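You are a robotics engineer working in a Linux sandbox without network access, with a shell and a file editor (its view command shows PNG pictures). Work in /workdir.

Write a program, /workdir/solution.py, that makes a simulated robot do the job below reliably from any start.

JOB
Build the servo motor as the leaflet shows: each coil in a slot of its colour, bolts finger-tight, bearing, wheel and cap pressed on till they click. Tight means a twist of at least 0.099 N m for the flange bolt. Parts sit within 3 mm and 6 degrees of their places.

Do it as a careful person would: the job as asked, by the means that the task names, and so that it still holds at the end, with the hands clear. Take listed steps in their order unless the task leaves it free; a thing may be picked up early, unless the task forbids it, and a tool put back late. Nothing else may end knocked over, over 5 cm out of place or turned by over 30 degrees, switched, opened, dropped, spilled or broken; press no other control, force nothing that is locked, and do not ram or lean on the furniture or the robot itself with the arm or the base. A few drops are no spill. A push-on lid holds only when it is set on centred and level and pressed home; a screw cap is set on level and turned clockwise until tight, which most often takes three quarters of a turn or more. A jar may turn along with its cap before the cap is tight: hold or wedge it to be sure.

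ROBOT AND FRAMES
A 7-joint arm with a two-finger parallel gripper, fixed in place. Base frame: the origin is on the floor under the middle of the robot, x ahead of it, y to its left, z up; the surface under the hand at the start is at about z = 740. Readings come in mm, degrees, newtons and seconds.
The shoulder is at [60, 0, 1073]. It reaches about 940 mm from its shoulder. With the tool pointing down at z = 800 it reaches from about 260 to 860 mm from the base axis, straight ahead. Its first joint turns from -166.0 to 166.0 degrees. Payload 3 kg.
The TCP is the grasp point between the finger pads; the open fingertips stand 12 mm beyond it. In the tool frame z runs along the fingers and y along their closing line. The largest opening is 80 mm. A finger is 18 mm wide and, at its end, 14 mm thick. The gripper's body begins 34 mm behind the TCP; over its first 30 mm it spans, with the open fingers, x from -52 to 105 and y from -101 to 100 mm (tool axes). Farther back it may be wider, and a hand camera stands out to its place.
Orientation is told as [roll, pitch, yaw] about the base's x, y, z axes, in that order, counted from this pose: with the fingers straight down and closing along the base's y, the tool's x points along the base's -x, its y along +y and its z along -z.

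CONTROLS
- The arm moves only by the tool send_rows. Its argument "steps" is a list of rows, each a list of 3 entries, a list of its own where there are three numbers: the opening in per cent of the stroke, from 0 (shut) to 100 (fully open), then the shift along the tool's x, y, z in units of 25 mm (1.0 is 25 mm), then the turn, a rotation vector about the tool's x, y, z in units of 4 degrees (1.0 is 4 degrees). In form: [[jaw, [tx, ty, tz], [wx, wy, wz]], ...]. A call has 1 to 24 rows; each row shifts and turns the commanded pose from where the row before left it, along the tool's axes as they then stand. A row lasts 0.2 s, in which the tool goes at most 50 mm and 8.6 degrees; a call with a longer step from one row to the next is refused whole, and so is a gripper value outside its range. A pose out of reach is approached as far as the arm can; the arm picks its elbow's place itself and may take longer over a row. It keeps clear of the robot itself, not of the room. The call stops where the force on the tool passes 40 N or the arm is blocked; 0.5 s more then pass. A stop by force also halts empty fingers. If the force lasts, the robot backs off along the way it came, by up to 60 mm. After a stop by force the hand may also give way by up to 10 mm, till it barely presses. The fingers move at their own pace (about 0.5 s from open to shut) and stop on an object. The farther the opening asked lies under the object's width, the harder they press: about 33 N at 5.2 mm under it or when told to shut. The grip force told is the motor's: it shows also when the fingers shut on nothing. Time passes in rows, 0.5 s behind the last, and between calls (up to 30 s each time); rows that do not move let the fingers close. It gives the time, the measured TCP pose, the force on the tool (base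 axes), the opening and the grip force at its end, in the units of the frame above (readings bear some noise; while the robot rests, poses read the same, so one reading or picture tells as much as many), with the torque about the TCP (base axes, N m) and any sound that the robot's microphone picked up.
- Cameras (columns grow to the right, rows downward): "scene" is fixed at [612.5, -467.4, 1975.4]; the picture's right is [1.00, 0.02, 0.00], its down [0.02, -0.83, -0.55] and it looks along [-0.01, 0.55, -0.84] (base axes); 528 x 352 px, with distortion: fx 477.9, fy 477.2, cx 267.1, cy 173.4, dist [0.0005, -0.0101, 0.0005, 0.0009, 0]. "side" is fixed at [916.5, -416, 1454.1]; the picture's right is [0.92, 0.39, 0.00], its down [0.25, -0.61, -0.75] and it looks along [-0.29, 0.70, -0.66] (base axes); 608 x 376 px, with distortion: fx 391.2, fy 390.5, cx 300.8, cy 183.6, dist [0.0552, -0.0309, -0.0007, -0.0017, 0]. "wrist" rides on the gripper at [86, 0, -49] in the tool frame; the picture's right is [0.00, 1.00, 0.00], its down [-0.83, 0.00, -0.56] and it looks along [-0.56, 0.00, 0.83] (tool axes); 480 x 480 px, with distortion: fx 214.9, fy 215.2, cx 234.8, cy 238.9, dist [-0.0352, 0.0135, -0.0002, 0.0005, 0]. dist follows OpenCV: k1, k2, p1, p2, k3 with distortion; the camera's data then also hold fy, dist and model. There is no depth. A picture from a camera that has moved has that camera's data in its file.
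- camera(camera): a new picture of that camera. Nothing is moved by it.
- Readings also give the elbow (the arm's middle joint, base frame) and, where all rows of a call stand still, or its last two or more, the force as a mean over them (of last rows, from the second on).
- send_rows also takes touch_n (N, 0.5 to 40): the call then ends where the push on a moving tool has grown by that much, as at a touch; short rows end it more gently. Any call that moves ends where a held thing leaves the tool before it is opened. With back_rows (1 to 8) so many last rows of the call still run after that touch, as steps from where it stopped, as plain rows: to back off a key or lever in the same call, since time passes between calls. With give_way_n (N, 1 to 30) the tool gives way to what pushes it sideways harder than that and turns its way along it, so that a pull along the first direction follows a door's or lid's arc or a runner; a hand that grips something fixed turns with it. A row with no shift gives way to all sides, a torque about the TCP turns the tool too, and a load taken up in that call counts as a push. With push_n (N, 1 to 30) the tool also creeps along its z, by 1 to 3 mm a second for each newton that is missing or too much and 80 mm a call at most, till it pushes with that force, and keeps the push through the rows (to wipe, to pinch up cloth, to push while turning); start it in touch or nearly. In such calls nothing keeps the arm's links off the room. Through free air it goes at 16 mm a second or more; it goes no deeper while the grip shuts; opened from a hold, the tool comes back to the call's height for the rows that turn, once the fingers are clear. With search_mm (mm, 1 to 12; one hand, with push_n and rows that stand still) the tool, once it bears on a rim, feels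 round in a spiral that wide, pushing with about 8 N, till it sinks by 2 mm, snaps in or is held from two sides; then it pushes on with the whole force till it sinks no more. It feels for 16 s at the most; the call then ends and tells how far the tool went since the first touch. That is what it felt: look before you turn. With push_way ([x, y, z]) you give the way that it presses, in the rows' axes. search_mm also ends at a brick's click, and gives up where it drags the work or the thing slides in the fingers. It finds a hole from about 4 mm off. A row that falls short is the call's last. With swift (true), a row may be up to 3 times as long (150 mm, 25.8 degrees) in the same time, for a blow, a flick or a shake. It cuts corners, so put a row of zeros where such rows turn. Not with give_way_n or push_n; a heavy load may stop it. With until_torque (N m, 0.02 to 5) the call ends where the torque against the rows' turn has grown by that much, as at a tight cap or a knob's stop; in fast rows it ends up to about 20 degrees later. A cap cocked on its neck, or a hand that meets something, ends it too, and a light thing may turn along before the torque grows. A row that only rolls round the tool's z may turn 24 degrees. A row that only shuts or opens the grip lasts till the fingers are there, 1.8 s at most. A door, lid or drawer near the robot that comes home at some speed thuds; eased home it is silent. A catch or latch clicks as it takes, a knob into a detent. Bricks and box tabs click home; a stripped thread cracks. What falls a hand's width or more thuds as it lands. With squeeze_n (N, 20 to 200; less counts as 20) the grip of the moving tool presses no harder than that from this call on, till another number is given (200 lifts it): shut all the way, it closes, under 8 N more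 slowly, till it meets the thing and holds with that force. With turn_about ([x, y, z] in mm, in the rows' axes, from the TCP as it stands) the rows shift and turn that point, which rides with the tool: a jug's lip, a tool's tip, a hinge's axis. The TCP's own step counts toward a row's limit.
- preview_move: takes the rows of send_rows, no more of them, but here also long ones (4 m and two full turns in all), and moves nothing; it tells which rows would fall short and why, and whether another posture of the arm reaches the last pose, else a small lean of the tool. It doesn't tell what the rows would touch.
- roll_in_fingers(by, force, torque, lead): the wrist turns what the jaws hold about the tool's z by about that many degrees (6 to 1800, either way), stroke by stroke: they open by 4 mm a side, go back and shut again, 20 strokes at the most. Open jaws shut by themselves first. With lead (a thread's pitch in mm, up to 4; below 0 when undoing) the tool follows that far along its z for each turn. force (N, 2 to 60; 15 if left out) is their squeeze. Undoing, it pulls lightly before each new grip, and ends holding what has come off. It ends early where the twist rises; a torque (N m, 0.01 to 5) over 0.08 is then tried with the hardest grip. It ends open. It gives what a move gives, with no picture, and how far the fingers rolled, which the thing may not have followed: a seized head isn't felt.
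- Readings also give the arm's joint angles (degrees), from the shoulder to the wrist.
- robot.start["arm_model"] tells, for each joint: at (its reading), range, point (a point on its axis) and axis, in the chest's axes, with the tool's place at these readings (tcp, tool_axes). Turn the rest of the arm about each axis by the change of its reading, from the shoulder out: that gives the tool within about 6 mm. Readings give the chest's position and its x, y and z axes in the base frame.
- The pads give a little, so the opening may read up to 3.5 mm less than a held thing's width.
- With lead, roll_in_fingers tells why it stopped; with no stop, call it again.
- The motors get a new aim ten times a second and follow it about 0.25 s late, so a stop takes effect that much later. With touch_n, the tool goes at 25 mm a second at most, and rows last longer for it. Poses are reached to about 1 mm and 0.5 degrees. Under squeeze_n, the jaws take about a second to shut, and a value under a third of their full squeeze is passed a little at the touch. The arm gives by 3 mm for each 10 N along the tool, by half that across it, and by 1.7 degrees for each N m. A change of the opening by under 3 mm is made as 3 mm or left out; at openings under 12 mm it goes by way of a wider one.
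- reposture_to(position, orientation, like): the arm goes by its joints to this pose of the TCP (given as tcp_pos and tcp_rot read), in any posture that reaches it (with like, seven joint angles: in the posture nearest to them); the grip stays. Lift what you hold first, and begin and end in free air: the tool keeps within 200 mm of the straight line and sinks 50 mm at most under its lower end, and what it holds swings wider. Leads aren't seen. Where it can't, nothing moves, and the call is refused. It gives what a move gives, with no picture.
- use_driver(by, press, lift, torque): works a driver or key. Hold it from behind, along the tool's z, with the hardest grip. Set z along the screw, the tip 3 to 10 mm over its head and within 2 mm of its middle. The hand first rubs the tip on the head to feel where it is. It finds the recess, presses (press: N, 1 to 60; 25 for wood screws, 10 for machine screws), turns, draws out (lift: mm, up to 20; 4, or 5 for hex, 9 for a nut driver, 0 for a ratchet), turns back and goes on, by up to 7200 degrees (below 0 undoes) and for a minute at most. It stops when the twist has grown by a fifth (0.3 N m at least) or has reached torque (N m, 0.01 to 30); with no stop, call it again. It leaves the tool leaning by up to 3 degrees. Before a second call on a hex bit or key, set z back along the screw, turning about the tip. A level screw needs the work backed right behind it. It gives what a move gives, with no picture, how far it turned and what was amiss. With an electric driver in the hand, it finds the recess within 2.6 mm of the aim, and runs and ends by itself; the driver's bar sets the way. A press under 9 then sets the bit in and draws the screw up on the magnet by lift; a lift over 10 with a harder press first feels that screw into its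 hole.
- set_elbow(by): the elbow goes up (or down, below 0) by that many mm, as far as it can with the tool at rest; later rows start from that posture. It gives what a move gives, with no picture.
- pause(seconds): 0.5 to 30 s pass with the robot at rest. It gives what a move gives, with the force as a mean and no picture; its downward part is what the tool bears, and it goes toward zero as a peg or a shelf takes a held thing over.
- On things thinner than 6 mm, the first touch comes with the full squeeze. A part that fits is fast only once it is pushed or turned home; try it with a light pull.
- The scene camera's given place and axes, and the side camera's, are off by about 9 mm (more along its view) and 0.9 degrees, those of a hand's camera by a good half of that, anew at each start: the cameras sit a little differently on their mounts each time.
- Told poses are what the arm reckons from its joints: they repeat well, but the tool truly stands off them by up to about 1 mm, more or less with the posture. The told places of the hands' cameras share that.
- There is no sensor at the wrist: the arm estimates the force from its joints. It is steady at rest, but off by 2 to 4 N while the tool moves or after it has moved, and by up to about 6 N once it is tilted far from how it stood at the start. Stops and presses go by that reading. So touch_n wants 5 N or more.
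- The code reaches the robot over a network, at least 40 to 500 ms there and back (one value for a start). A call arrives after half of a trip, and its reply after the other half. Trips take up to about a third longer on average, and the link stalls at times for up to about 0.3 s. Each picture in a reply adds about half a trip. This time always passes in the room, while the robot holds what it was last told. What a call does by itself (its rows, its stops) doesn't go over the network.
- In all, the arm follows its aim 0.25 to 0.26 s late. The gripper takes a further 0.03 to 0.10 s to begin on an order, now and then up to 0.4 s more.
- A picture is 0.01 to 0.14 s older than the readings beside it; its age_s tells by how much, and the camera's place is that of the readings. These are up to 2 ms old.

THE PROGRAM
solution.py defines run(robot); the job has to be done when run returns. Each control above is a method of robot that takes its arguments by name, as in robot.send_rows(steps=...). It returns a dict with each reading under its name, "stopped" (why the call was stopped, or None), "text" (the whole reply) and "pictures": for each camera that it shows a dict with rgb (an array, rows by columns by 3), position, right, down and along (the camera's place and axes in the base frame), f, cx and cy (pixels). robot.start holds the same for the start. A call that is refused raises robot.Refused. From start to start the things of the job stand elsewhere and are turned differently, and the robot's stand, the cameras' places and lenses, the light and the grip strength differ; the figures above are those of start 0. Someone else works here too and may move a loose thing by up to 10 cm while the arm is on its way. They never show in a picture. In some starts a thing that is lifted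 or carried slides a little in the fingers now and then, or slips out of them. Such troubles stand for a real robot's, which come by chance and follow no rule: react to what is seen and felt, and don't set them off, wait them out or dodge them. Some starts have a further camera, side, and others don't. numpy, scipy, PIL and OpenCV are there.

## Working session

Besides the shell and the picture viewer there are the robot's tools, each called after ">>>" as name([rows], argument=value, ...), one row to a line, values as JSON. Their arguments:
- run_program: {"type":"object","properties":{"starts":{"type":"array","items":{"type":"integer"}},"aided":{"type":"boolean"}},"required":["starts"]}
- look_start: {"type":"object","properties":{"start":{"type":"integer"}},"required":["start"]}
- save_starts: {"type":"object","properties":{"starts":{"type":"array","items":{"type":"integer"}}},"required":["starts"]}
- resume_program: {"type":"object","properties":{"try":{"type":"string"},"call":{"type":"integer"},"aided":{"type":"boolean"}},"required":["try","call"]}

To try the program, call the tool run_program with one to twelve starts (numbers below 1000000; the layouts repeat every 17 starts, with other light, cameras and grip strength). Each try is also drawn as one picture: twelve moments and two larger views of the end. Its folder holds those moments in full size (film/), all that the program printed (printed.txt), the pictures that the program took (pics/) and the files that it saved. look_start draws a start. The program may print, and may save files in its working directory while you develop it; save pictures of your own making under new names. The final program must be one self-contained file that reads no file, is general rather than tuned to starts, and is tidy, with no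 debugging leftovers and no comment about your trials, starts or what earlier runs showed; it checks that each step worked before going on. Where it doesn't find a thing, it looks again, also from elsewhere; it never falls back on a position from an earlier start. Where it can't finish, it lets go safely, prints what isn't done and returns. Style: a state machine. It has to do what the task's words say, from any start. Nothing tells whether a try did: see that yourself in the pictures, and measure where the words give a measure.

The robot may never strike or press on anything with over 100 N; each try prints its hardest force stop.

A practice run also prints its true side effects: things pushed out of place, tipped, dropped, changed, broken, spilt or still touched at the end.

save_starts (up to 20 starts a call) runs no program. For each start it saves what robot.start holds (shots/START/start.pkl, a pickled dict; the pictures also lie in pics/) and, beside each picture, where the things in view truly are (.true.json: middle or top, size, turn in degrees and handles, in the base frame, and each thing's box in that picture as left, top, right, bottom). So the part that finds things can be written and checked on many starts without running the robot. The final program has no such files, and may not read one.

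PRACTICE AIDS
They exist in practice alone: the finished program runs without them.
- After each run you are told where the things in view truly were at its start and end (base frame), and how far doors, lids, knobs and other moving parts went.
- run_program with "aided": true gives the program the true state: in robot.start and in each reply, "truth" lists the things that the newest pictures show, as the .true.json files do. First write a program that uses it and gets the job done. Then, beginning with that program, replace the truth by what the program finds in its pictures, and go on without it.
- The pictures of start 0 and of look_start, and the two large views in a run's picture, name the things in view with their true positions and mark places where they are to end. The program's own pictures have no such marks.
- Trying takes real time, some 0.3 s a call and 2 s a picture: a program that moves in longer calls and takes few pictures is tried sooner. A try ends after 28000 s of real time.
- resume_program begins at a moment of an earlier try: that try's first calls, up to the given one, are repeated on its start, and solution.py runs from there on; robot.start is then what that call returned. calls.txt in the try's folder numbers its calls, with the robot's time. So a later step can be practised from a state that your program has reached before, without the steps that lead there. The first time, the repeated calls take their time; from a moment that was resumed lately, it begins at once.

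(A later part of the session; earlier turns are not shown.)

```bash
cd /workdir && cat src/a_base.py src/b_kin.py src/c_solids.py src/d_hand.py src/d_models.py
```

```text
"""Builds the servo motor of the leaflet.

The hand camera surveys the bench and every thing on it is fitted with a solid model. Each part is then looked at
closely, gripped in a way that is clear of its neighbours both there and at the motor, measured again in the fingers,
fitted by feel and checked. Lengths are in mm, angles in degrees, forces in N, and poses are 4 x 4 matrices.
"""
import functools
import itertools
from collections import Counter, namedtuple

import cv2
import numpy as np
from scipy import ndimage
from scipy.optimize import least_squares, linear_sum_assignment
from scipy.spatial.transform import Rotation

TABLE = 740.0
X, Y, Z = np.eye(3)


# ----------------------------------------------------------------------------------------------------------- geometry

def pose(axes=np.eye(3), place=(0, 0, 0)):
    axes, place = np.asarray(axes, float), np.asarray(place, float)
    out = np.zeros(np.broadcast_shapes(axes.shape[:-2], place.shape[:-1]) + (4, 4))
    out[..., :3, :3], out[..., :3, 3], out[..., 3, 3] = axes, place, 1
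    return out


def shift(*place):
    return pose(place=place[0] if len(place) == 1 else place)


def rotation(vector):
    vector = np.array(vector, float)
    return Rotation.from_rotvec(vector.reshape(-1, 3), degrees=True).as_matrix().reshape(vector.shape[:-1] + (3, 3))


def rotation_vector(axes):
    return Rotation.from_matrix(axes.reshape(-1, 3, 3)).as_rotvec(degrees=True).reshape(axes.shape[:-2] + (3,))


def turn(axis, angle):
    return pose(rotation(np.multiply.outer(angle, axis)))


def inverse(a):
    return np.linalg.inv(a)


def carry(a, points):
    """Points (N x 3) moved by a pose, or by each of a stack of poses."""
    return points @ a[..., :3, :3].swapaxes(-1, -2) + a[..., None, :3, 3]


def length(v):
    return np.linalg.norm(v, axis=-1)


def unit(v):
    return v / np.maximum(length(v), 1e-9)[..., None]


def heading(angle):
    angle = np.radians(angle)
    return np.stack([np.cos(angle), np.sin(angle), 0 * angle], -1)


def bearing_of(v):
    return np.degrees(np.arctan2(v[..., 1], v[..., 0]))


def angle_between(a, b):
    return np.degrees(np.arccos(np.clip((unit(a) * unit(b)).sum(-1), -1, 1)))


def wrap(angle, period=360):
    return (angle + period / 2) % period - period / 2


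def difference(a, b):
    """The shift and the turn, in base axes, that lead from pose a to pose b."""
    return b[..., :3, 3] - a[..., :3, 3], rotation_vector(b[..., :3, :3] @ a[..., :3, :3].swapaxes(-1, -2))


def nudge(a, move, spin):
    return pose(rotation(spin) @ a[..., :3, :3], a[..., :3, 3] + move)


def line(a, b, step=45.0, angle=8.0):
    """Poses along the straight way from a (left out) to b."""
    move, spin = difference(a, b)
    count = int(max(1, np.ceil(length(move) / step), np.ceil(length(spin) / angle)))
    share = np.arange(1, count + 1)[:, None] / count
    return nudge(a, share * move, share * spin)


def grid(*axes):
    return np.stack(np.meshgrid(*axes, indexing='ij'), -1).reshape(-1, len(axes)).astype(float)


def spread(low, high, step):
    """The middles of equal cells, none longer than step, between low and high."""
    count = max(1, int(np.ceil((high - low) / step)))
    return low + (np.arange(count) + 0.5) * (high - low) / count


DOWN = pose(np.diag([-1.0, 1.0, -1.0]))


# --------------------------------------------------------------------------------------------------------- kinematics

class Kinematics:
    """The arm's joints, for whole stacks of postures at once."""

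    def __init__(self, start):
        model = start['arm_model']
        chest = pose(np.transpose(start['chest axes']), start['chest position'])
        self.zero = np.array(model['at'])
        self.low, self.high = np.transpose(model['range'])
        self.points = carry(chest, np.array(model['point']))
        self.axes = unit(np.array(model['axis'])) @ chest[:3, :3].T
        self.tool = chest @ pose(np.transpose(model['tool_axes']), model['tcp'])
        self.shoulder = self.points[0]

    def forward(self, q):
        """The tool's poses, and a point on each joint's axis with its direction."""
        turns = rotation((q - self.zero)[..., None] * self.axes)
        links = pose(turns, self.points - (turns @ self.points[..., None])[..., 0])
        for i in range(1, 7):
            links[:, i] = links[:, i - 1] @ links[:, i]
        axes = links[..., :3, :3]
        points = (axes @ self.points[..., None])[..., 0] + links[..., :3, 3]
        return links[:, 6] @ self.tool, points, (axes @ self.axes[..., None])[..., 0]

    def slack(self, q):
        """How far each posture is from the nearest end of a joint's range."""
        return np.minimum(q - self.low, self.high - q).min(-1)

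    def stretch(self, q):
        """A cost for postures in which the elbow is nearly straight."""
        return np.where(q[:, 3] > 45, 4 * np.exp((45 - q[:, 3]) / 10), np.inf)

    def guess(self, goals):
        """Elbow-up postures that face the goals."""
        out = goals[:, :3, 3] - 150 * goals[:, :3, 2] - self.shoulder
        q = np.tile([0.0, 20, 0, 100, 0, 60, 0], (len(goals), 1))
        q[:, 0] = bearing_of(out)
        middle = (self.low[6] + self.high[6]) / 2
        yaw = np.degrees(np.arctan2(-goals[:, 0, 1] - goals[:, 1, 0], goals[:, 1, 1] - goals[:, 0, 0]))
        q[:, 6] = middle + wrap(q[:, 0] - yaw - middle)
        return np.clip(q, self.low + 5, self.high - 5)

    def solve(self, goals, q=None, settle=True, rounds=40):
        """Postures for the goals, and whether they reach them. Settling keeps the elbow up and the joints in range."""
        q = self.guess(goals) if q is None else np.array(np.broadcast_to(q, (len(goals), 7)), float)
        for i in range(rounds + 1):
            tool, points, axes = self.forward(q)
            move, spin = difference(tool, goals)
            error = np.concatenate([np.degrees(move / 300), spin], 1)
            reached = length(error) < 0.3
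            if i == rounds or (reached.all() and not settle):
                return q, reached
            jacobian = np.concatenate([np.cross(axes, tool[:, None, :3, 3] - points) / 300, axes], 2).swapaxes(1, 2)
            pull = np.zeros_like(q)
            if settle and i < rounds - 8:
                pull = np.maximum(self.low + 20 - q, 0) - np.maximum(q - self.high + 20, 0)
                pull[:, 2] -= 0.4 * q[:, 2]
            error -= (jacobian @ pull[..., None])[..., 0]
            gram = jacobian @ jacobian.swapaxes(1, 2) + 5e-4 * np.eye(6)
            step = pull + (jacobian.swapaxes(1, 2) @ np.linalg.solve(gram, error[..., None]))[..., 0]
            step *= np.minimum(1, 20 / np.maximum(abs(step).max(1, keepdims=True), 1e-9))
            q = np.clip(q + step, self.low + 1, self.high - 1)


# ------------------------------------------------------------------------------------------------------------- solids

RED, YELLOW, BLUE, COPPER, CREAM, GREY, DARK, LOOSE, MIRROR, MAT = range(10)
COLOUR_NAMES = {RED: 'red', YELLOW: 'yellow', BLUE: 'blue'}


def crossing(start, speed, low, high):
    """When straight flights enter and leave the space between two levels."""
    speed = np.where(abs(speed) < 1e-9, 1e-9, speed)
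    a, b = (low - start) / speed, (high - start) / speed
    return np.minimum(a, b), np.maximum(a, b)


class Round:
    """An upright cylinder or tube. Its rims count as visible edges where 'rims' names them (t: top, b: bottom)."""

    def __init__(self, outer, bottom, top, colour, inner=0.0, at=(0, 0), rims='tb'):
        self.outer, self.inner, self.bottom, self.top = outer, inner, bottom, top
        self.colour, self.at, self.rims = colour, np.array([at[0], at[1], 0.0]), rims

    def distance(self, p):
        radius = np.hypot(p[..., 0] - self.at[0], p[..., 1] - self.at[1])
        side = np.maximum(radius - self.outer, self.inner - radius) if self.inner else radius - self.outer
        return np.maximum(side, np.maximum(self.bottom - p[..., 2], p[..., 2] - self.top))

    def cast(self, eye, rays):
        start = eye - self.at
        a = rays[:, 0] ** 2 + rays[:, 1] ** 2 + 1e-12
        middle = -(rays[:, :2] @ start[:2]) / a
        miss = start[:2] @ start[:2] - a * middle ** 2
        half, bore = (np.sqrt(np.maximum(r * r - miss, 0) / a) for r in (self.outer, self.inner))
        enter, leave = crossing(start[2], rays[:, 2], self.bottom, self.top)
        enter, leave = np.maximum(enter, middle - half), np.minimum(leave, middle + half)
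        enter = np.where(abs(enter - middle) < bore, middle + bore, enter)
        return np.where((enter < leave) & (leave > 0), enter, np.inf)

    def circle(self, radius, level, step):
        out = heading(spread(0, 360, min(30, np.degrees(step / radius))))
        return self.at + radius * out + level * Z, out

    def edges(self, step):
        for level, way in [(self.top, 1)] * ('t' in self.rims) + [(self.bottom, -1)] * ('b' in self.rims):
            for radius, side in [(self.outer, 1)] + [(self.inner, -1)] * (self.inner > 0):
                points, out = self.circle(radius, level, step)
                yield points, np.cross(Z, out), side * out + way * Z

    def outline(self, eye, step):
        to_eye = (eye - self.at) * [1, 1, 0]
        if self.rims and length(to_eye) > self.outer:
            levels = spread(self.bottom, self.top, step)[:, None] * Z
            for side in (-1, 1):
                out = heading(bearing_of(to_eye) + side * np.degrees(np.arccos(self.outer / length(to_eye))))
                yield self.at + self.outer * out + levels, Z + 0 * levels, out + 0 * levels

    def faces(self, step):
        for level in spread(self.bottom, self.top, step):
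            yield self.circle(self.outer, level, step)
        for radius in spread(self.inner, self.outer, step):
            for level, way in ((self.top, Z), (self.bottom, -Z)):
                points, _ = self.circle(radius, level, step)
                yield points, way + 0 * points


class Prism:
    """An upright convex prism, its corners given anticlockwise."""

    def __init__(self, corners, bottom, top, colour, rims='tb'):
        self.corners = np.c_[np.array(corners, float), np.zeros(len(corners))]
        self.sides = np.roll(self.corners, -1, 0) - self.corners
        self.normals = unit(np.cross(self.sides, Z))
        self.offsets = (self.normals * self.corners).sum(1)
        self.bottom, self.top, self.colour, self.rims = bottom, top, colour, rims

    def distance(self, p):
        out = np.maximum(self.bottom - p[..., 2], p[..., 2] - self.top)
        for normal, offset in zip(self.normals, self.offsets):
            out = np.maximum(out, p[..., 0] * normal[0] + p[..., 1] * normal[1] - offset)
        return out

    def cast(self, eye, rays):
        enter, leave = crossing(eye[2], rays[:, 2], self.bottom, self.top)
        a, b = crossing(self.normals @ eye, rays @ self.normals.T, -1e6, self.offsets)
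        enter, leave = np.maximum(enter, a.max(1)), np.minimum(leave, b.min(1))
        return np.where((enter < leave) & (leave > 0), enter, np.inf)

    def along(self, i, step):
        return self.corners[i] + spread(0, 1, step / length(self.sides[i]))[:, None] * self.sides[i]

    def edges(self, step):
        levels = spread(self.bottom, self.top, step)[:, None] * Z
        for i in range(len(self.corners) if self.rims else 0):
            points = self.along(i, step)
            for level, way in [(self.top, 1)] * ('t' in self.rims) + [(self.bottom, -1)] * ('b' in self.rims):
                yield points + level * Z, unit(self.sides[i]) + 0 * points, self.normals[i] + way * Z + 0 * points
            yield self.corners[i] + levels, Z + 0 * levels, self.normals[i] + self.normals[i - 1] + 0 * levels

    def outline(self, eye, step):
        return ()

    def faces(self, step):
        for i, normal in enumerate(self.normals):
            points = (self.along(i, step) + spread(self.bottom, self.top, step)[:, None, None] * Z).reshape(-1, 3)
            yield points, normal + 0 * points
        low, high = self.corners.min(0), self.corners.max(0)
        cells = grid(spread(low[0], high[0], step), spread(low[1], high[1], step), [0])
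        cells = cells[(cells @ self.normals.T < self.offsets).all(1)]
        yield cells + self.top * Z, Z + 0 * cells
        yield cells + self.bottom * Z, -Z + 0 * cells


def block(x0, x1, y0, y1, bottom, top, colour, rims='tb'):
    return Prism([(x0, y0), (x1, y0), (x1, y1), (x0, y1)], bottom, top, colour, rims)


def wedge(x0, x1, half0, half1, bottom, top, colour, rims='tb'):
    return Prism([(x0, -half0), (x1, -half1), (x1, half1), (x0, half0)], bottom, top, colour, rims)


def joined(groups):
    return [np.concatenate(column) for column in zip(*groups)]


class Model:
    """The shape and the colours of one kind of thing, upright on its foot. It looks the same turned by 'period'."""

    def __init__(self, name, pieces, period, step, shiny=False):
        self.name, self.pieces, self.period, self.step = name, pieces, period, step
        points, normals, colours = joined((p, n, np.full(len(p), piece.colour))
                                          for piece in pieces for p, n in piece.faces(1.6 * step))
        colours[shiny & (normals[:, 2] == 0)] = MIRROR
        bare = self.distance(points + 0.3 * normals) > 0.1
        self.points, self.normals, self.colours = points[bare], normals[bare], colours[bare]
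        edges = joined(edge for piece in pieces for edge in piece.edges(step))
        bare = self.distance(edges[0] + 0.3 * edges[2]) > 0.1
        self.edges = [column[bare] for column in edges]
        self.shell = np.concatenate([self.points, self.edges[0]])
        self.middle = (self.shell.min(0) + self.shell.max(0)) / 2
        self.radius = length(self.shell - self.middle).max()
        self.height = self.shell[:, 2].max()

    def distance(self, p):
        out = self.pieces[0].distance(p)
        for piece in self.pieces[1:]:
            out = np.minimum(out, piece.distance(p))
        return out

    def cast(self, eye, rays):
        return np.min([piece.cast(eye, rays) for piece in self.pieces], 0)

    def contours(self, eye):
        """Points of all edges and outlines, their directions, and the way out of the solid at each."""
        return joined([self.edges] + [edge for piece in self.pieces for edge in piece.outline(eye, self.step)])


class Thing:
    """A model at a pose in the room, with the pictures that have shown it there."""

    def __init__(self, model, at, views=(), score=0.0):
        self.model, self.pose, self.views, self.score = model, at, list(views), score

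    @property
    def middle(self):
        return self.pose[:3, :3] @ self.model.middle + self.pose[:3, 3]

    @property
    def tilt(self):
        return angle_between(self.pose[:3, 2], Z)

    def distance(self, points, within=30.0):
        """How far points are from the solid; all that is farther than 'within' counts as that far."""
        out = np.full(points.shape[:-1], within)
        offset = points - self.middle
        near = np.einsum('...i,...i', offset, offset) < (self.model.radius + within) ** 2
        if near.any():
            out[near] = np.minimum(within, self.model.distance(carry(inverse(self.pose), points[near])))
        return out

    def cast(self, eye, rays):
        """How far rays of unit length go till they meet the solid."""
        out = np.full(len(rays), np.inf)
        offset = self.middle - eye
        near = offset @ offset - np.maximum(rays @ offset, 0) ** 2 < self.model.radius ** 2
        if near.any():
            axes = self.pose[:3, :3]
            out[near] = self.model.cast((eye - self.pose[:3, 3]) @ axes, rays[near] @ axes)
        return out


# ----------------------------------------------------------------------------------------------------------- the hand

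CAMERA_MOUNT = pose(np.transpose([[0, 1, 0], [-0.8269, 0, -0.5623], [-0.5623, 0, 0.8269]]), (86, 0, -48))
FINGERTIP = 12.0
FINGER_SECTIONS = np.array([[12, 9, 0, 14], [-8, 9, 0, 17], [-22, 10.5, 8, 26], [-35, 10.5, 0, 26]])
"""A finger's cross-sections: level, half width, and how far its inner and outer faces are behind the pad."""


def finger_corners(opening, side):
    return np.array([[[x, side * (opening / 2 + y), level] for x, y in
                      ((-half, inner), (half, inner), (half, outer), (-half, outer))]
                     for level, half, inner, outer in FINGER_SECTIONS])


def hand_outlines(opening):
    """The corners of the convex pieces of the hand that show in its camera's pictures."""
    yield grid([-18, 20], [-101, 101], [-34, -45])
    for side in (-1, 1):
        corners = finger_corners(opening, side)
        for i in range(len(corners) - 1):
            yield corners[i:i + 2].reshape(-1, 3)


def skin(corners, step):
    """Points all over a box-like piece, which is given by its corners as a 2 x 2 x 2 block."""
    corners = np.reshape(corners, (2, 2, 2, 3)).astype(float)
    counts = [np.ceil(length(np.diff(corners, axis=axis)).max() / step) + 1 for axis in range(3)]
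    lattice = ndimage.zoom(corners, np.r_[np.divide(counts, 2), 1], order=1, mode='nearest')
    outside = np.ones(lattice.shape[:3], bool)
    outside[1:-1, 1:-1, 1:-1] = False
    return lattice[outside]


def bar(profile, half, step):
    return skin([[x, y, z] for x, z in profile for y in (-half, half)], step)


FINGER_POINTS = np.concatenate([skin(finger_corners(0, side)[i:i + 2, [0, 1, 3, 2]], step)
                                for side in (-1, 1) for i, step in enumerate((4.5, 6, 7))])
FINGER_WAYS = np.repeat([-Y, Y], len(FINGER_POINTS) // 2, 0)
PALM_POINTS = np.concatenate([bar([(-18, -34), (18, -34), (-25, -95), (25, -95)], 101, 11),
                              bar([(-52, -45), (-28, -45), (-52, -82), (-28, -82)], 18, 10),
                              bar([(76, -62), (97, -49), (90, -82), (108, -68)], 14, 10),
                              bar([(25, -82), (78, -64), (30, -100), (86, -80)], 14, 14)])
WRIST_BALLS = np.array([[0, 0, -135, 52], [0, -70, -132, 42], [0, 75, -125, 32], [0, 0, -190, 50], [0, 0, -245, 50.0]])
FOREARM_RADIUS = 68.0


def finger_points(opening):
    return FINGER_POINTS + np.multiply.outer(np.divide(opening, 2), FINGER_WAYS)


# --------------------------------------------------------------------------------------------------------- the things

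LUG_RADIUS = 65.7
LUG_PLACES = LUG_RADIUS * heading(np.arange(45, 360, 90))


def coil_model(colour):
    pieces = [wedge(-7.5, 4, 8, 12.3, 3, 53, COPPER), wedge(4, 10.5, 13.2, 15.5, 45, 61, colour)]
    pieces += [wedge(-10.5, -7.5, 8.3, 9.1, *span) for span in ((0, 10, colour), (10, 45, MIRROR), (45, 56, colour))]
    pieces += [wedge(4, 10.5, 13.2, 15.5, *span) for span in ((0, 10, colour), (10, 45, MIRROR))]
    return Model(COLOUR_NAMES[colour] + ' coil', pieces, 360, 2.0)


COILS = {colour: coil_model(colour) for colour in COLOUR_NAMES}
RING = Model('busbar ring', [Round(40.5, 0, 13.5, LOOSE, 27)], 0, 3.0)
ROTOR = Model('rotor', [Round(6, 0, 46, GREY), Round(25, 46, 81, GREY), Round(8, 81, 108, GREY),
                        Round(6, 108, 127, GREY), Round(4, 127, 141, GREY)], 0, 2.5, shiny=True)
BEARING = Model('bearing', [Round(16, 0, 10, GREY, 13), Round(13, 0, 9.9, DARK, 9, rims=''), Round(9, 0, 10, GREY, 6)],
                0, 1.8, shiny=True)
REAR = Model('rear housing', [Round(56.3, 0, 37, GREY, rims='t'), Round(62, 0, 30, GREY, 50, rims=''),
                              Round(22, 37, 52, GREY, 6.5)]
             + [Round(9, 0, 37, GREY, 4.5, at) for at in LUG_PLACES], 90, 3.0)
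BOLT = Model('bolt', [Round(3.7, 0, 22, LOOSE), Round(3.7, 22, 47, LOOSE), Round(7.8, 47, 49, LOOSE),
                      Round(6.8, 49, 57, LOOSE)], 0, 1.5)
WHEEL = Model('wheel', [Round(14, 0, 9, LOOSE, 4)], 0, 1.8)
CAP = Model('cap', [Round(27, 0, 32, RED, rims='b'), Round(25.8, 32, 34, RED, rims='t')], 0, 3.0)

HOUSING = Model('housing', [block(-90, 90, -90, 90, 0, 9, GREY), block(-70, 70, -70, 70, 39, 49, GREY),
                            Round(53.5, 49, 95, GREY, 51, rims='t'), Round(58, 49, 91, GREY, 53, rims=''),
                            Round(62.3, 49, 83, GREY, 57, rims=''), Round(25.5, 49, 60, GREY, 16.5, rims='t'),
                            Round(16.5, 39, 49.5, GREY, 7, rims='t')]
                + [Round(9, 49, 91, GREY, 3.6, at, 't') for at in LUG_PLACES]
                + [Round(7, 9, 54, GREY, at=at, rims='') for at in grid([-60, 60], [-60, 60])]
                + [Round(7, 9, 15, GREY, at=at, rims='t') for at in grid([-80, 80], [-80, 80])], 90, 4.0)
TRAY = Model('tray', [block(-107, 107, -99.5, 99.5, 0, 3.5, GREY, 'b')]
             + [block(*wall, 0, 11.5, GREY, 't') for wall in ((-107, 107, -99.5, -97), (-107, 107, 97, 99.5),
                                                            (-107, -104.5, -99, 99), (104.5, 107, -99, 99))], 180, 5.0)
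RACK = Model('rack', [block(-92, 92, -16, 16, 0, 3, CREAM)], 180, 4.0)
POST = Model('rack post', [Round(11, 0, 29.5, CREAM, 4.2, rims='t')], 0, 2.5)
STAND = Model('rotor stand', [block(-34, 34, -34, 34, 0, 3, CREAM), Round(22, 3, 39, CREAM, 6.75, rims='t')], 90, 3.0)
LEAFLET = Model('leaflet', [Prism([(0, 0), (1, 0), (156, 270), (155, 270)], 0, 420, CREAM),
                            Prism([(4, 0), (200, 0), (158, 268)], 0, 420, MIRROR, rims='')], 360, 7.0)
```

```bash
cd /workdir && cat src/e_view.py src/f_calib.py src/g_fit.py
```

```text
# ----------------------------------------------------------------------------------------------------------- pictures

MAT_TINT = np.array([0.82, 1.0, 0.87])


def ramp(value, low, high):
    return np.clip((value - low) / (high - low), 0, 1)


def balanced(rgb):
    """A picture without its colour cast, judged by the green mat of the bench."""
    pixels = rgb[::4, ::4].reshape(-1, 3).astype(np.float32)
    green = pixels[(pixels[:, 1] > 50) & (pixels[:, 1] > 1.03 * pixels[:, ::2].max(1))]
    if len(green) < 0.04 * len(pixels):
        return rgb
    gains = MAT_TINT / np.median(green / green[:, 1:2], 0)
    return np.minimum(rgb * (gains / gains.min()), 255).astype(np.uint8)


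def classify(rgb):
    """How well each pixel goes with each of the colours, from 0 to 1."""
    hue, strength, light = cv2.split(cv2.cvtColor(rgb.astype(np.float32), cv2.COLOR_RGB2HSV))

    def near(middle, half, soft):
        return ramp(abs(wrap(hue - middle)), half + soft, half)

    chroma = strength * light
    vivid = ramp(strength, 0.25, 0.4) * ramp(chroma, 10, 25)
    mat = near(140, 40, 15) * ramp(strength, 0.07, 0.16) * ramp(chroma, 4, 10)
    grey = (1 - mat) * (1 - vivid)
    layers = [near(358, 10, 8) * vivid, near(52, 12, 8) * vivid, near(218, 17, 12) * vivid,
              near(22, 13, 10) * vivid + 0.6 * grey * ramp(light, 50, 25), grey * ramp(light, 70, 130), grey,
              grey * ramp(light, 170, 90), 1 - mat, 1 - 0.3 * mat - 0.5 * vivid * (1 - mat), mat]
    return (255 * np.minimum(np.stack(layers, -1), 1)).astype(np.uint8)


def slopes(rgb, blur):
    """Per pixel: the products xx, xy and yy of the colour slopes, summed over the channels."""
    image = cv2.GaussianBlur(np.sqrt(rgb.astype(np.float32) + 4), (0, 0), blur)
    gx, gy = cv2.Scharr(image, -1, 1, 0) / 32, cv2.Scharr(image, -1, 0, 1) / 32
    return np.stack([np.einsum('ijk,ijk->ij', a, b) for a, b in ((gx, gx), (gx, gy), (gy, gy))], -1)


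def sample(image, pixels):
    flat = pixels.reshape(-1, 2).astype(np.float32)
    table = np.resize(flat, (-(-len(flat) // 256), 256, 2))
    values = cv2.remap(image, table, None, cv2.INTER_LINEAR).reshape((-1,) + image.shape[2:])
    return values[:len(flat)].reshape(pixels.shape[:-1] + image.shape[2:])


class View:
    """A picture without its lens distortion, and where it was taken from."""

    def __init__(self, picture, tool=None, opening=0.0):
        self.lens = np.array([[picture['f'], 0, picture['cx']], [0, picture.get('fy', picture['f']), picture['cy']],
                              [0, 0, 1.0]])
        self.size = picture['rgb'].shape[1::-1]
        maps = cv2.initUndistortRectifyMap(self.lens, np.array(picture.get('dist', [0.0] * 5)), None, self.lens,
                                           self.size, cv2.CV_32FC1)
        self.rgb = cv2.remap(balanced(np.ascontiguousarray(picture['rgb'])), *maps, cv2.INTER_CUBIC)
        self.frame = cv2.remap(np.ones(self.rgb.shape[:2], np.uint8), *maps, cv2.INTER_NEAREST)
        self.camera = pose(np.c_[picture['right'], picture['down'], picture['along']], picture['position'])
        self.tool, self.opening, self.clear, self.held = tool, opening, self.frame, None

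    def mount(self, on_tool):
        """Sets where the camera rides on the tool, and blanks out the hand."""
        self.camera, clear = self.tool @ on_tool, self.frame.copy()
        for corners in hand_outlines(self.opening):
            cv2.fillConvexPoly(clear, cv2.convexHull(self.project(carry(self.tool, corners))[0].astype(np.int32)), 0)
        self.clear = cv2.erode(clear, np.ones((5, 5), np.uint8), borderValue=0)

    @property
    def eye(self):
        return self.camera[:3, 3]

    @functools.lru_cache(maxsize=40)
    def features(self):
        return classify(cv2.GaussianBlur(self.rgb, (0, 0), 0.6)), slopes(self.rgb, 0.55)

    def project(self, points):
        local = (points - self.eye) @ (self.camera[:3, :3] @ self.lens.T)
        return local[..., :2] / np.maximum(local[..., 2:], 1), local[..., 2]

    def rays(self, pixels):
        return unit(np.c_[pixels, np.ones(len(pixels))] @ inverse(self.lens).T @ self.camera[:3, :3].T)

    def covers(self, points):
        pixels, depth = self.project(points)
        column, row = np.clip(pixels.round(), 0, np.subtract(self.size, 1)).astype(int).T
        return (depth > 20) & (self.clear[row, column] > 0)

    def sees(self, points, things):
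        """Which of the points are in the picture with none of the things in front of them."""
        seen = self.covers(points)
        for thing in things:
            offsets = points[seen] - self.eye
            seen[seen] = thing.cast(self.eye, unit(offsets)) > length(offsets)
        return seen


def landmark_pairs(views):
    """Spots that two views have in common: rows of both views' numbers and both rays, in camera axes."""
    finder = cv2.SIFT_create(nfeatures=1200, contrastThreshold=0.012, enable_precise_upscale=True)
    spots, rows = [], []
    for view in views:
        keys, codes = finder.detectAndCompute(cv2.cvtColor(view.rgb, cv2.COLOR_RGB2GRAY), view.clear)
        spots.append((np.array([(*key.pt, 1) for key in keys]) @ inverse(view.lens).T, codes))
    for i, (rays, codes) in enumerate(spots):
        for j, (other_rays, other_codes) in enumerate(spots[:i]):
            if length(views[i].eye - views[j].eye) < 450:
                rows += [(i, j, *rays[best.queryIdx], *other_rays[best.trainIdx])
                         for best, second in cv2.BFMatcher().knnMatch(codes, other_codes, k=2)
                         if best.distance < 0.72 * second.distance]
    return np.array(rows)


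def calibrate(views):
    """Finds how the camera truly sits on the hand, so that the rays to common spots meet. Gives also the spots."""
    pairs = landmark_pairs(views)
    tools = np.array([view.tool for view in views])
    first, second = pairs[:, :2].astype(int).T

    def rays(change):
        cameras = tools @ nudge(CAMERA_MOUNT, change[:3], change[3:])
        one, two = cameras[first], cameras[second]
        return one, two, (one[:, :3, :3] @ pairs[:, 2:5, None])[..., 0], (two[:, :3, :3] @ pairs[:, 5:, None])[..., 0]

    def misses(change):
        one, two, a, b = rays(change)
        base = two[:, :3, 3] - one[:, :3, 3]
        slope_a = (np.cross(base, b)[:, None] @ one[:, :3, :2])[:, 0]
        slope_b = (np.cross(base, a)[:, None] @ two[:, :3, :2])[:, 0]
        return views[0].lens[0, 0] * (np.cross(base, b) * a).sum(1) / np.hypot(length(slope_a), length(slope_b))

    change = np.zeros(6)
    for limit, scale in ((12, 2.0), (3, 0.5), (1.5, 0.3)):
        good = abs(misses(change)) < limit
        change = least_squares(lambda c: np.r_[misses(c)[good], 0.02 * c], change, loss='soft_l1', f_scale=scale).x
    one, two, a, b = rays(change)
    across = np.cross(a, b)
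    reach = (np.cross(two[:, :3, 3] - one[:, :3, 3], b) * across).sum(1) / (across ** 2).sum(1)
    good = (abs(misses(change)) < 0.8) & (reach > 0) & (angle_between(a, b) > 7)
    return nudge(CAMERA_MOUNT, change[:3], change[3:]), (one[:, :3, 3] + reach[:, None] * a)[good]


# ------------------------------------------------------------------------------------------------ fitting the models

def visible_contours(thing, view, others):
    points, ways, outs = thing.model.contours(carry(inverse(thing.pose), view.eye[None])[0])
    seen = view.sees(carry(thing.pose, points + 0.3 * outs), [thing, *others])
    return points[seen], ways[seen]


def visible_faces(thing, view, others):
    """Which of a thing's surface points show in a view, and how many pixels each stands for."""
    model = thing.model
    points, normals = carry(thing.pose, model.points), model.normals @ thing.pose[:3, :3].T
    facing = (unit(view.eye - points) * normals).sum(1)
    seen = np.flatnonzero(facing > 0.1)
    seen = seen[view.sees(points[seen] + 0.2 * normals[seen], [thing, *others])]
    return seen, facing[seen] * (1.4 * model.step * view.lens[0, 0] / view.project(points[seen])[1]) ** 2


def contrast_across(view, pixels, across):
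    xx, xy, yy = np.moveaxis(sample(view.features()[1], pixels), -1, 0)
    nx, ny = across[..., 0], across[..., 1]
    return np.sqrt(np.maximum((xx - yy) * (nx * nx - ny * ny) + 4 * xy * nx * ny, 0))


def grope(thing, views, others, doubt, axes=np.eye(3), rounds=5, tries=120):
    """Tries poses at random around a thing's own, ever nearer to the best, for its colours and edges to agree."""
    random, model = np.random.default_rng(0), thing.model
    centre, start, change, width = shift(model.middle), thing.pose, np.zeros(6), np.array(doubt, float)
    for i in range(rounds):
        if i % 3 == 0:
            probes = []
            for view in views:
                (faces, areas), (edges, ways) = visible_faces(thing, view, others), visible_contours(thing, view, others)
                if len(faces) > 4 and len(edges) > 4:
                    faces, some = random.choice(faces, 60, p=areas / areas.sum()), random.choice(len(edges), 90)
                    ends = view.project(carry(thing.pose, np.stack([edges[some], edges[some] + ways[some]])))[0]
                    probes.append((view, np.r_[model.points[faces], edges[some]], model.colours[faces],
                                   unit(ends[1] - ends[0]) @ [[0, 1], [-1, 0]], np.sqrt(areas.sum())))
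            if not probes:
                return
        changes = change + width * random.normal(size=(tries, 6)) * (np.arange(tries) > 0)[:, None]
        poses = nudge(start @ centre, changes[:, :3] @ axes.T, changes[:, 3:] @ axes.T) @ inverse(centre)
        merit = -0.004 * ((changes / doubt) ** 2).sum(1)
        for view, points, colours, across, size in probes:
            pixels = view.project(carry(poses, points))[0]
            column, row = np.clip(pixels[:, :60].round(), 0, np.subtract(view.size, 1)).astype(int).transpose(2, 0, 1)
            agree = view.features()[0][row, column, colours].mean(1) / 255
            agree += ramp(contrast_across(view, pixels[:, 60:], across), 0.1, 0.8).mean(1)
            merit += agree * size / sum(probe[4] for probe in probes)
        best = np.argsort(merit)[::-1][:tries // 12]
        change = np.average(changes[best], 0, np.arange(len(best), 0, -1) ** 2)
        width = 0.25 * width + 0.7 * changes[best].std(0)
        thing.pose = nudge(start @ centre, axes @ change[:3], axes @ change[3:]) @ inverse(centre)


def nearest_edges(view, points, ways, window):
    """For model edges in the room: their normals in the picture, the way in pixels to a like edge, and its contrast."""
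    pixels, depth = view.project(points)
    along = view.project(points + ways)[0] - pixels
    across = unit(along) @ [[0, 1], [-1, 0]]
    step = max(0.5, window / 4)
    offsets = np.arange(-np.ceil(2 * window / step) - 1, np.ceil(2 * window / step) + 2) * step
    contrast = contrast_across(view, pixels[:, None] + offsets[:, None] * across[:, None], across[:, None])
    before, middle, after = contrast[:, :-2], contrast[:, 1:-1], contrast[:, 2:]
    merit = (middle >= before) * (middle > after) * middle / (middle + 0.7) * np.exp(-offsets[1:-1] ** 2 / window ** 2)
    best = np.arange(len(points)), merit.argmax(1)
    bend = np.maximum(2 * middle[best] - before[best] - after[best], 1e-6)
    found = offsets[1:-1][best[1]] + step * np.clip((after[best] - before[best]) / (2 * bend), -0.5, 0.5)
    extent = np.minimum(length(along) * depth / view.lens[0, 0], 1)
    return across, found, ramp(middle[best], 0.12, 0.7) * (merit[best] > 0), extent


def edge_equations(thing, view, contours, window):
    """How edges move in the picture with a shift and a turn of the thing, how far they should, and their weights."""
    points, ways = carry(thing.pose, contours[0]), contours[1] @ thing.pose[:3, :3].T
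    across, found, contrast, extent = nearest_edges(view, points, ways, window)
    local = (points - view.eye) @ view.camera[:3, :3]
    scale = view.lens[0, 0] / local[:, 2:]
    slope = scale * np.c_[across, -(across * local[:, :2]).sum(1) / local[:, 2]] @ view.camera[:3, :3].T
    rows = np.c_[slope, np.radians(np.cross(points - thing.middle, slope))]
    share = np.minimum(thing.model.step * scale[:, 0] * extent / 6, 1)
    return rows, found, share * contrast / (0.4 ** 2 + 0.1 * window ** 2 + found ** 2)


def fit(thing, views, others, doubt, windows=(2, 1.3, 1, 1), axes=np.eye(3), prior=None):
    """Moves a thing till its edges lie on those in the views, and gives how sure its pose is then.

    'doubt' tells how far it may be from the prior pose: in shifts along the given axes and in turns about them.
    """
    frame = np.kron(np.eye(2), axes)
    firmness = frame @ np.diag(1 / np.square(doubt, dtype=float)) @ frame.T
    prior, centre = thing.pose if prior is None else prior, shift(thing.model.middle)
    for i, window in enumerate(windows):
        if i % 2 == 0:
            contours = [visible_contours(thing, view, others) for view in views]
        normal, right = firmness.copy(), firmness @ np.concatenate(difference(thing.pose @ centre, prior @ centre))
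        for view, seen in zip(views, contours):
            if len(seen[0]) > 5:
                rows, found, weights = edge_equations(thing, view, seen, window)
                normal += rows.T @ (weights[:, None] * rows)
                right += rows.T @ (weights * found)
        change = np.linalg.solve(normal, right)
        thing.pose = nudge(thing.pose @ centre, change[:3], change[3:]) @ inverse(centre)
    return np.sqrt(np.diag(frame.T @ inverse(normal) @ frame))


def agreement(thing, view, others):
    """How well a view bears a thing out, in its edges and in its colours, and how many pixels of it show there."""
    model, axes = thing.model, thing.pose[:3, :3]
    (seen, areas), contours = visible_faces(thing, view, others), visible_contours(thing, view, others)
    if len(seen) < 5 or len(contours[0]) < 5:
        return 0.0, 0.0, 0.0
    pixels, depth = view.project(carry(thing.pose, model.points[seen]))
    colours = sample(view.features()[0], pixels)[np.arange(len(pixels)), model.colours[seen]] / 255
    parts = [(colours * areas)[part].sum() / areas[part].sum()
             for part in (model.colours[seen] == colour for colour in set(model.colours[seen]))
             if areas[part].sum() > 0.08 * areas.sum()]
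    _, found, contrast, extent = nearest_edges(view, carry(thing.pose, contours[0]), contours[1] @ axes.T, 1.0)
    edges = np.average(contrast * np.exp(-(found / (0.9 + 40 / depth.mean())) ** 2), weights=extent + 1e-6)
    return edges, np.exp(np.log(np.add(parts, 0.05) / 1.05).mean()), areas.sum()


def rate(thing, views, others):
    """How well the views bear a thing out, from 0 to 1; None where they do not show its place."""
    edges, colours, areas = np.transpose([agreement(thing, view, others) for view in views] or [(0, 0, 0)])
    return np.average(edges * colours, weights=areas) if areas.sum() > 40 else None


def best_views(thing, views, others, count=6):
    """The views that show most of a thing."""
    points = carry(thing.pose, thing.model.shell[::max(1, len(thing.model.shell) // 40)])
    worth = [view.sees(points, others).mean() ** 2 / length(view.eye - thing.middle) for view in views]
    return [views[i] for i in np.argsort(worth)[::-1][:count] if worth[i] > 0.08 * max(worth)]
```

```bash
cd /workdir && cat src/h_search.py src/i_world.py
```

```text
# ---------------------------------------------------------------------------------------------------------- searching

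CELL, LEVEL, LEVELS, EDGE_WAYS = 2.0, 3.0, 37, 6
CHANNELS = MAT + 1 + EDGE_WAYS


class Stack:
    """The views laid over each other on level planes above the bench.

    What truly lies on a plane shows sharp there. Each cell holds its colours and its edges, by direction.
    """

    def __init__(self, views, things, frame, sides):
        self.frame = frame @ shift(-sides[0] / 2, -sides[1] / 2, 0)
        self.size = int(sides[0] / CELL), int(sides[1] / CELL)
        self.cells = np.zeros((LEVELS, self.size[1], self.size[0], CHANNELS), np.uint8)
        self.filled, self.sources = set(), []
        places = carry(self.frame, grid(spread(0, sides[0], 20), spread(0, sides[1], 20), [0]))
        for view in views:
            if view.covers(places).any():
                rays = view.rays(grid(np.arange(0, view.size[1], 2), np.arange(0, view.size[0], 2))[:, ::-1] + 0.5)
                reach = np.min([thing.cast(view.eye, rays) for thing in things] + [np.full(len(rays), 1e4)], 0)
                floor, weight = (cv2.resize(values.reshape(view.size[1] // 2, -1).astype(np.float32), view.size,
                                            interpolation=cv2.INTER_NEAREST)
                                 for values in (view.eye[2] + reach * rays[:, 2], np.maximum(-rays[:, 2], 0) ** 4))
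                for thing in things:
                    for pixel in view.project(carry(thing.pose, visible_contours(thing, view, things)[0]))[0]:
                        cv2.circle(weight, pixel.round().astype(int), 2, 0, -1)
                weight *= view.clear * (300 / max(view.eye[2] - TABLE, 100)) ** 2
                self.sources.append((view, floor, np.dstack([view.rgb * weight[..., None], weight])))

    def level(self, k):
        if k not in self.filled:
            self.filled.add(k)
            origin, total = self.frame[:3, 3] + k * LEVEL * Z, np.zeros((*self.size[::-1], 4), np.float32)
            for view, floor, image in self.sources:
                if view.eye[2] > origin[2] + 20:
                    warp = view.lens @ view.camera[:3, :3].T @ np.c_[CELL * self.frame[:3, :2], origin - view.eye]
                    shown = cv2.copyTo(image, (floor < origin[2] + 2.5).view(np.uint8))
                    total += cv2.warpPerspective(shown, warp, self.size, flags=cv2.INTER_LINEAR | cv2.WARP_INVERSE_MAP)
            mean, known = total[..., :3] / (total[..., 3:] + 1e-6), total[..., 3:] > 0.01
            xx, xy, yy = cv2.split(cv2.GaussianBlur(slopes(mean, 0.5), (0, 0), 0.6))
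            edges = [np.sqrt(np.maximum((yy - xx) * np.cos(2 * a) - 2 * xy * np.sin(2 * a), 0))
                     for a in np.arange(EDGE_WAYS, dtype=np.float32) * np.pi / EDGE_WAYS]
            inside = cv2.erode(known.view(np.uint8), np.ones((5, 5), np.uint8))[..., None]
            self.cells[k, ..., :MAT + 1] = classify(mean) * known
            self.cells[k, ..., MAT + 1:] = 255 * ramp(np.dstack(edges), 0.1, 0.9) * inside
        return self.cells[k]

    def places(self, mask):
        return carry(self.frame, CELL * np.argwhere(mask)[:, ::-1] @ np.eye(2, 3))

    def offsets(self, points, channels):
        steps = np.round(points / [CELL, CELL, LEVEL]).astype(np.int32)
        return ((steps[..., 2] * self.size[1] + steps[..., 1]) * self.size[0] + steps[..., 0]) * CHANNELS + channels

    def search(self, model, ups, seeds):
        """Yields the likeliest poses of a model that rests on one of the seeds with one of its 'ups' pointing up."""
        poses, points, channels = templates(model, ups)
        seeds = carry(inverse(self.frame), seeds)
        for k in np.unique(np.add.outer(np.unique((points[..., 2] / LEVEL).round()), (0, 1, 2, 3))):
            self.level(int(k))
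        offsets, starts, flat = self.offsets(points, channels), self.offsets(seeds, 0), self.cells.reshape(-1)

        def total(ways, spots, columns):
            return sum(flat.take(column[ways] + starts[spots], mode='clip').astype(np.int32) for column in columns)

        def leading(sums, keep):
            return np.argpartition(sums, -keep)[-keep:] if len(sums) > keep else np.arange(len(sums))

        first = [leading(total(way, slice(None), offsets.T[:12]), 200000 // len(poses)) for way in range(len(poses))]
        ways, spots = np.repeat(np.arange(len(poses)), len(first[0])), np.concatenate(first)
        kept = leading(total(ways, spots, offsets.T[:36]), 20000)
        ways, spots = ways[kept], spots[kept]
        sums, out = total(ways, spots, offsets.T), []
        while len(out) < 100 and sums.any():
            i = sums.argmax()
            out.append(Thing(model, self.frame @ shift(seeds[spots[i]]) @ poses[ways[i]]))
            facing = poses[:, :3, 2 if model.period == 0 else 0:3]
            alike = (facing * facing[ways[i]]).sum(1).min(1) > 0.85
            rivals = sum(length(thing.middle - out[-1].middle) < 0.6 * model.radius for thing in out)
            sums[(length(seeds[spots] - seeds[spots[i]]) < 0.5 * model.radius) & (alike[ways] | (rivals >= 5))] = 0
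            yield Thing(model, out[-1].pose)


def upright(up):
    """The least turn that brings a direction to point up."""
    axis = np.cross(up, Z)
    return turn(unit(axis) if length(axis) > 1e-6 else X, angle_between(np.array(up, float), Z))


def resting(model, up):
    """The pose of a model that rests on the ground over the origin with one of its directions pointing up."""
    lean = upright(np.array(up, float))
    return shift(-(lean[:3, :3] @ model.middle) * [1, 1, 0] - Z * carry(lean, model.shell)[:, 2].min()) @ lean


@functools.lru_cache(maxsize=None)
def templates(model, ups):
    """Resting poses of a model over the origin, with points that show from above and the channel that each wants."""
    random, out = np.random.default_rng(0), []
    for up in ups:
        thing = Thing(model, resting(model, up))
        eye, axes = 2000 * Z, thing.pose[:3, :3]

        def showing(points):
            return (thing.cast(eye, unit(points - eye)) > length(points - eye)) & (points[:, 2] < (LEVELS - 4) * LEVEL)

        edges, ways, outs = model.contours(carry(inverse(thing.pose), eye[None])[0])
        edges, ways, faces = carry(thing.pose, edges), ways @ axes.T, carry(thing.pose, model.points)
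        sharp = random.choice(np.flatnonzero(showing(edges + 0.3 * outs @ axes.T) & (abs(ways[:, 2]) < 0.8)), 64)
        plain = random.choice(np.flatnonzero(showing(faces + 0.5 * Z) & (model.normals @ axes[2] > 0.3)), 36)
        beside = np.concatenate([edges[sharp] + side * unit(np.cross(ways[sharp], Z)) for side in (-5, 5)])
        beside = random.choice(beside[np.isinf(thing.cast(eye, unit(beside - eye)))], 24)
        points, order = np.r_[edges[sharp], faces[plain], beside], random.permutation(124)
        period = model.period if abs(up[2]) == 1 else 360
        for yaw in spread(0, period, min(18, np.degrees(4.5 / model.radius))):
            channels = MAT + 1 + np.round((bearing_of(ways[sharp]) + yaw) / 180 * EDGE_WAYS).astype(int) % EDGE_WAYS
            out.append(((turn(Z, yaw) @ thing.pose)[None], carry(turn(Z, yaw), points)[None, order],
                        np.r_[channels, model.colours[plain], [MAT] * 24][None, order]))
    return joined(out)


# ---------------------------------------------------------------------------------------------------------- the bench

def directions(count):
    """Directions spread evenly over all ways."""
    level = spread(-1, 1, 2 / count)
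    return heading(137.508 * np.arange(len(level))) * np.sqrt(1 - level ** 2)[:, None] + level[:, None] * Z


def frozen(rows):
    return tuple(tuple(float(v) for v in row) for row in unit(np.array(rows, float)))


STANDING = frozen([Z])
ANYHOW = frozen(directions(110))
LEANING = frozen([(np.sin(a), 0, np.cos(a)) for a in np.radians(np.arange(15, 166, 15))])
RESTS = {HOUSING: [STANDING], TRAY: [STANDING], RACK: [STANDING], POST: [STANDING], STAND: [STANDING],
         LEAFLET: [frozen([Y])], REAR: [STANDING], RING: [STANDING, LEANING[:3]], BEARING: [STANDING, LEANING[:6]],
         WHEEL: [STANDING, LEANING[:6]], CAP: [frozen([Z, X]), LEANING[:5]],
         ROTOR: [frozen([Z, X, (1, 0, 0.41), (1, 0, -0.36)])],
         BOLT: [frozen([(1, 0, 0.08), -Z]), frozen([(1, 0, -0.3), (1, 0, 0.4)])],
         **{coil: [frozen([Z, X, -X, (-0.29, 1, 0), (-0.29, -1, 0)]), ANYHOW] for coil in COILS.values()}}
"""For each model, which of its directions may point up: first as it rests by itself, then as it may lean."""
PLAUSIBLE = 0.25
RANGE, REACH = 1080.0, 980.0


def overlap(thing, others):
    """The share of a thing that lies within any of the others or under the bench's top."""
    points = carry(thing.pose, thing.model.points - 1.5 * thing.model.normals)
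    return np.any([other.distance(points, 1.0) < 0 for other in others] + [points[:, 2] < TABLE - 3], 0).mean()


class Bench:
    """What stands where."""

    def __init__(self, base):
        self.base, self.fixed, self.loose, self.fitted = base, [], [], []
        self.outline, self.bare, self.mistakes = None, None, []

    def the(self, model):
        return next((thing for thing in self.things() if thing.model is model), None)

    def things(self, *but):
        return [thing for thing in self.fixed + self.fitted + self.loose if thing not in but]

    def margin(self, points):
        """How far points are inside the bench's edge."""
        return -self.outline.distance(points * [1, 1, 0])

    @staticmethod
    def ground(places, things):
        """The places, set on top of whichever of the things stands there."""
        eye = places.mean(0) + 1e5 * Z
        rays, out = unit(places * [1, 1, 0] + TABLE * Z - eye), places * [1, 1, 0] + TABLE * Z
        for thing in things:
            out[:, 2] = np.maximum(out[:, 2], eye[2] + rays[:, 2] * thing.cast(eye, rays))
        return out

    def trace_outline(self, views):
        stack = Stack(views, [], shift(self.base), (2 * RANGE, 2 * RANGE))
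        patches, _ = ndimage.label(ndimage.binary_opening(stack.level(0)[..., MAT] > 128, np.ones((5, 5))))
        patch = patches == 1 + np.bincount(patches.ravel())[1:].argmax()
        self.bare = stack.places((ndimage.distance_transform_edt(patch) * CELL > 40)
                                 & (np.indices(patch.shape) % 8 == 0).all(0))
        mat = stack.places(patch)
        mat = mat[length(mat - self.base) < RANGE, :2].astype(np.float32)
        self.outline = Prism(cv2.approxPolyDP(cv2.convexHull(mat), 4, True)[:, 0], -1e4, 1e4, MAT)

    def stack(self, views, around=None):
        if around is not None:
            return Stack(views, self.things(), shift(*around[:2], TABLE), (440, 440))
        middle, sides, angle = cv2.minAreaRect(self.outline.corners[:, :2].astype(np.float32))
        return Stack(views, self.things(), shift(*middle, TABLE) @ turn(Z, angle), np.add(sides, 80))

    def seeds(self, stack, model):
        """Places on the bench over which the model's middle might be."""
        loose = np.max([stack.level(k)[..., LOOSE] for k in (1, 4) + (27,) * (model is ROTOR)], 0) > 110
        colour = next((c for c in COLOUR_NAMES if c in model.colours), None)
        if colour is not None:
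            loose = np.max([stack.level(k)[..., colour] for k in (2, 6, 11, 15, 18)], 0) > 100
            loose = cv2.distanceTransform(np.uint8(~loose), cv2.DIST_L2, 3) * CELL < 24
        else:
            loose = cv2.distanceTransform(np.uint8(~loose), cv2.DIST_L2, 3) * CELL < (30 if model is RING else 6)
        places = stack.places(loose)[::2 if model.radius > 100 else 1]
        places = places[self.margin(places) > (-150 if model is LEAFLET else 0)]
        places = places[length(places - self.base) < (RANGE + 150 if model is LEAFLET else REACH)]
        places = self.ground(places, self.things()) if len(places) else places
        return places[places[:, 2] < TABLE + 16]

    def candidates(self, stack, views, model, count):
        """Poses of the model that the stack suggests, on the mat or on something, fitted to the views and rated."""
        seeds, others, out = self.seeds(stack, model), self.things(), []
        raised = seeds[:, 2] > TABLE + 1
        for (tier, ups), some in itertools.product(enumerate(RESTS[model]), (seeds[~raised], seeds[raised])):
            found = stack.search(model, ups, some[::3 if ups is ANYHOW else 1]) if len(some) else []
            for thing in itertools.islice((thing for thing in found if overlap(thing, others) < 0.3), count):
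                thing.views = best_views(thing, views, others)
                doubt = (3, 3, 2, 10, 10, 10) if tier else (3, 3, 1, 1.5, 1.5, 10)
                grope(thing, thing.views[:4], others, doubt)
                fit(thing, thing.views, others, doubt)
                thing.score = (rate(thing, thing.views, others) or 0) * (0.93 if tier else 1)
                if model is BOLT and thing.score > PLAUSIBLE:
                    thing.score -= 0.7 * max(rate(Thing(model, thing.pose @ shift(along * Z)), thing.views, others) or 0
                                             for along in (-60, 60))
                thing.score -= 0.07 * sum(model is other.model and length(thing.middle - other.middle) < 15
                                          for other in self.mistakes)
                out.append(thing)
        return sorted(out, key=lambda thing: -thing.score)

    def find(self, stack, views, model, wanted, into):
        """Adds up to so many things of a model to one of the lists."""
        found = 0
        for thing in self.candidates(stack, views, model, 4 + 2 * wanted):
            if found < wanted and thing.score > 0.9 * PLAUSIBLE and overlap(thing, self.things()) < 0.12:
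                into.append(thing)
                found += 1
                if into is self.loose and model is not BOLT:
                    self.confirm(thing, thing.views)
        if 0 < found < wanted:
            self.find(stack, views, model, wanted - found, into)

    def rested(self, thing):
        """The pose in which a thing rests by itself, if it is nearly in such a one."""
        for up in np.array(RESTS[thing.model][0]):
            lean = upright(thing.pose[:3, :3] @ up)
            level = shift(thing.middle) @ lean @ shift(-thing.middle) @ thing.pose
            drop = carry(level, thing.model.shell)[:, 2].min() - self.ground(thing.middle[None], self.fixed)[0, 2]
            if angle_between(lean[:3, 2], Z) < 5 and abs(drop) < 3:
                return shift(-drop * Z) @ level
        return None

    def confirm(self, thing, views):
        """Fits a loose thing to new views, also turned end for end, and tells how well they bear it out."""
        others, model = self.things(thing), thing.model
        flipped = thing.pose @ shift(model.middle) @ turn(X, 180) @ shift(-model.middle)
        trials = []
        for start in [thing.pose] + [flipped] * int(thing.tilt > 8):
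            trial = Thing(model, start)
            doubt = (3, 3, 1.5, 2, 2, 8) if self.rested(trial) is not None else (3, 3, 3, 8, 8, 8)
            grope(trial, views, others, doubt)
            fit(trial, views, others, doubt)
            trials.append(trial)
            if self.rested(trial) is not None and model is not BOLT:
                trials[-1] = Thing(model, self.rested(trial))
                fit(trials[-1], views, others, (3, 3, 0.5, 0.1, 0.1, 8))
        for trial in trials:
            trial.score = rate(trial, views, others)
        best = max(trials, key=lambda trial: trial.score or 0)
        if (best.score or 0) > PLAUSIBLE:
            thing.pose, thing.score = best.pose, best.score
        return best.score

    def take_stock(self, views, wanted, around=None):
        """Strikes the loose things that the views do not bear out, and looks in them for all that are missing."""
        for thing in list(self.loose):
            close = [view for view in best_views(thing, views, self.things(thing), 4)
                     if length(view.eye - thing.middle) < 420]
            if len(close) > 1 and (self.confirm(thing, close) or 1) < 0.7 * PLAUSIBLE:
                self.loose.remove(thing)
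        for group in ([REAR, CAP, RING, ROTOR, *COILS.values()], [BEARING, WHEEL, BOLT]):
            missing = wanted - Counter(thing.model for thing in self.loose)
            if any(missing[model] for model in group):
                stack = self.stack(views, around)
                for model in group:
                    if missing[model]:
                        self.find(stack, views, model, missing[model], self.loose)

    def free_spots(self, thing, count=3):
        """Places of bare mat with room all round, within easy reach and not far from a thing."""
        room = self.margin(self.bare)
        for other in self.things(thing):
            for level in (2, 30):
                room = np.minimum(room, other.distance(self.bare + level * Z, 150.0))
        worth = (np.minimum(room, 110) - 0.15 * abs(length(self.bare - self.base) - 540)
                 - 0.04 * length(self.bare - thing.middle))
        spots = []
        for _ in range(count):
            spots.append(self.bare[worth.argmax()])
            worth[length(self.bare - spots[-1]) < 70] = -np.inf
        return np.array(spots)


def read_slots(housing, views, others):
    """The directions of the nine slots in the housing's axes, and their colours, from the marks on its rim."""
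    angles = np.arange(360)
    points = carry(housing.pose, 56 * heading(angles) + 91.3 * Z)
    total, weight = np.zeros((360, 3)), np.full((360, 1), 1e-12)
    for view in views:
        pixels, depth = view.project(points)
        worth = (view.sees(points, [housing, *others]) / depth ** 3)[:, None]
        total, weight = total + worth * sample(view.features()[0], pixels)[:, :3], weight + worth
    marks = ndimage.uniform_filter1d(total / weight, 13, 0, mode='wrap')
    slots = max((angles[phase::40] for phase in range(0, 40, 10)), key=lambda slots: marks[slots].max(1).sum())
    _, shares = linear_sum_assignment(np.repeat(marks[slots], 3, 1), maximize=True)
    return list(zip(slots, shares // 3))
```

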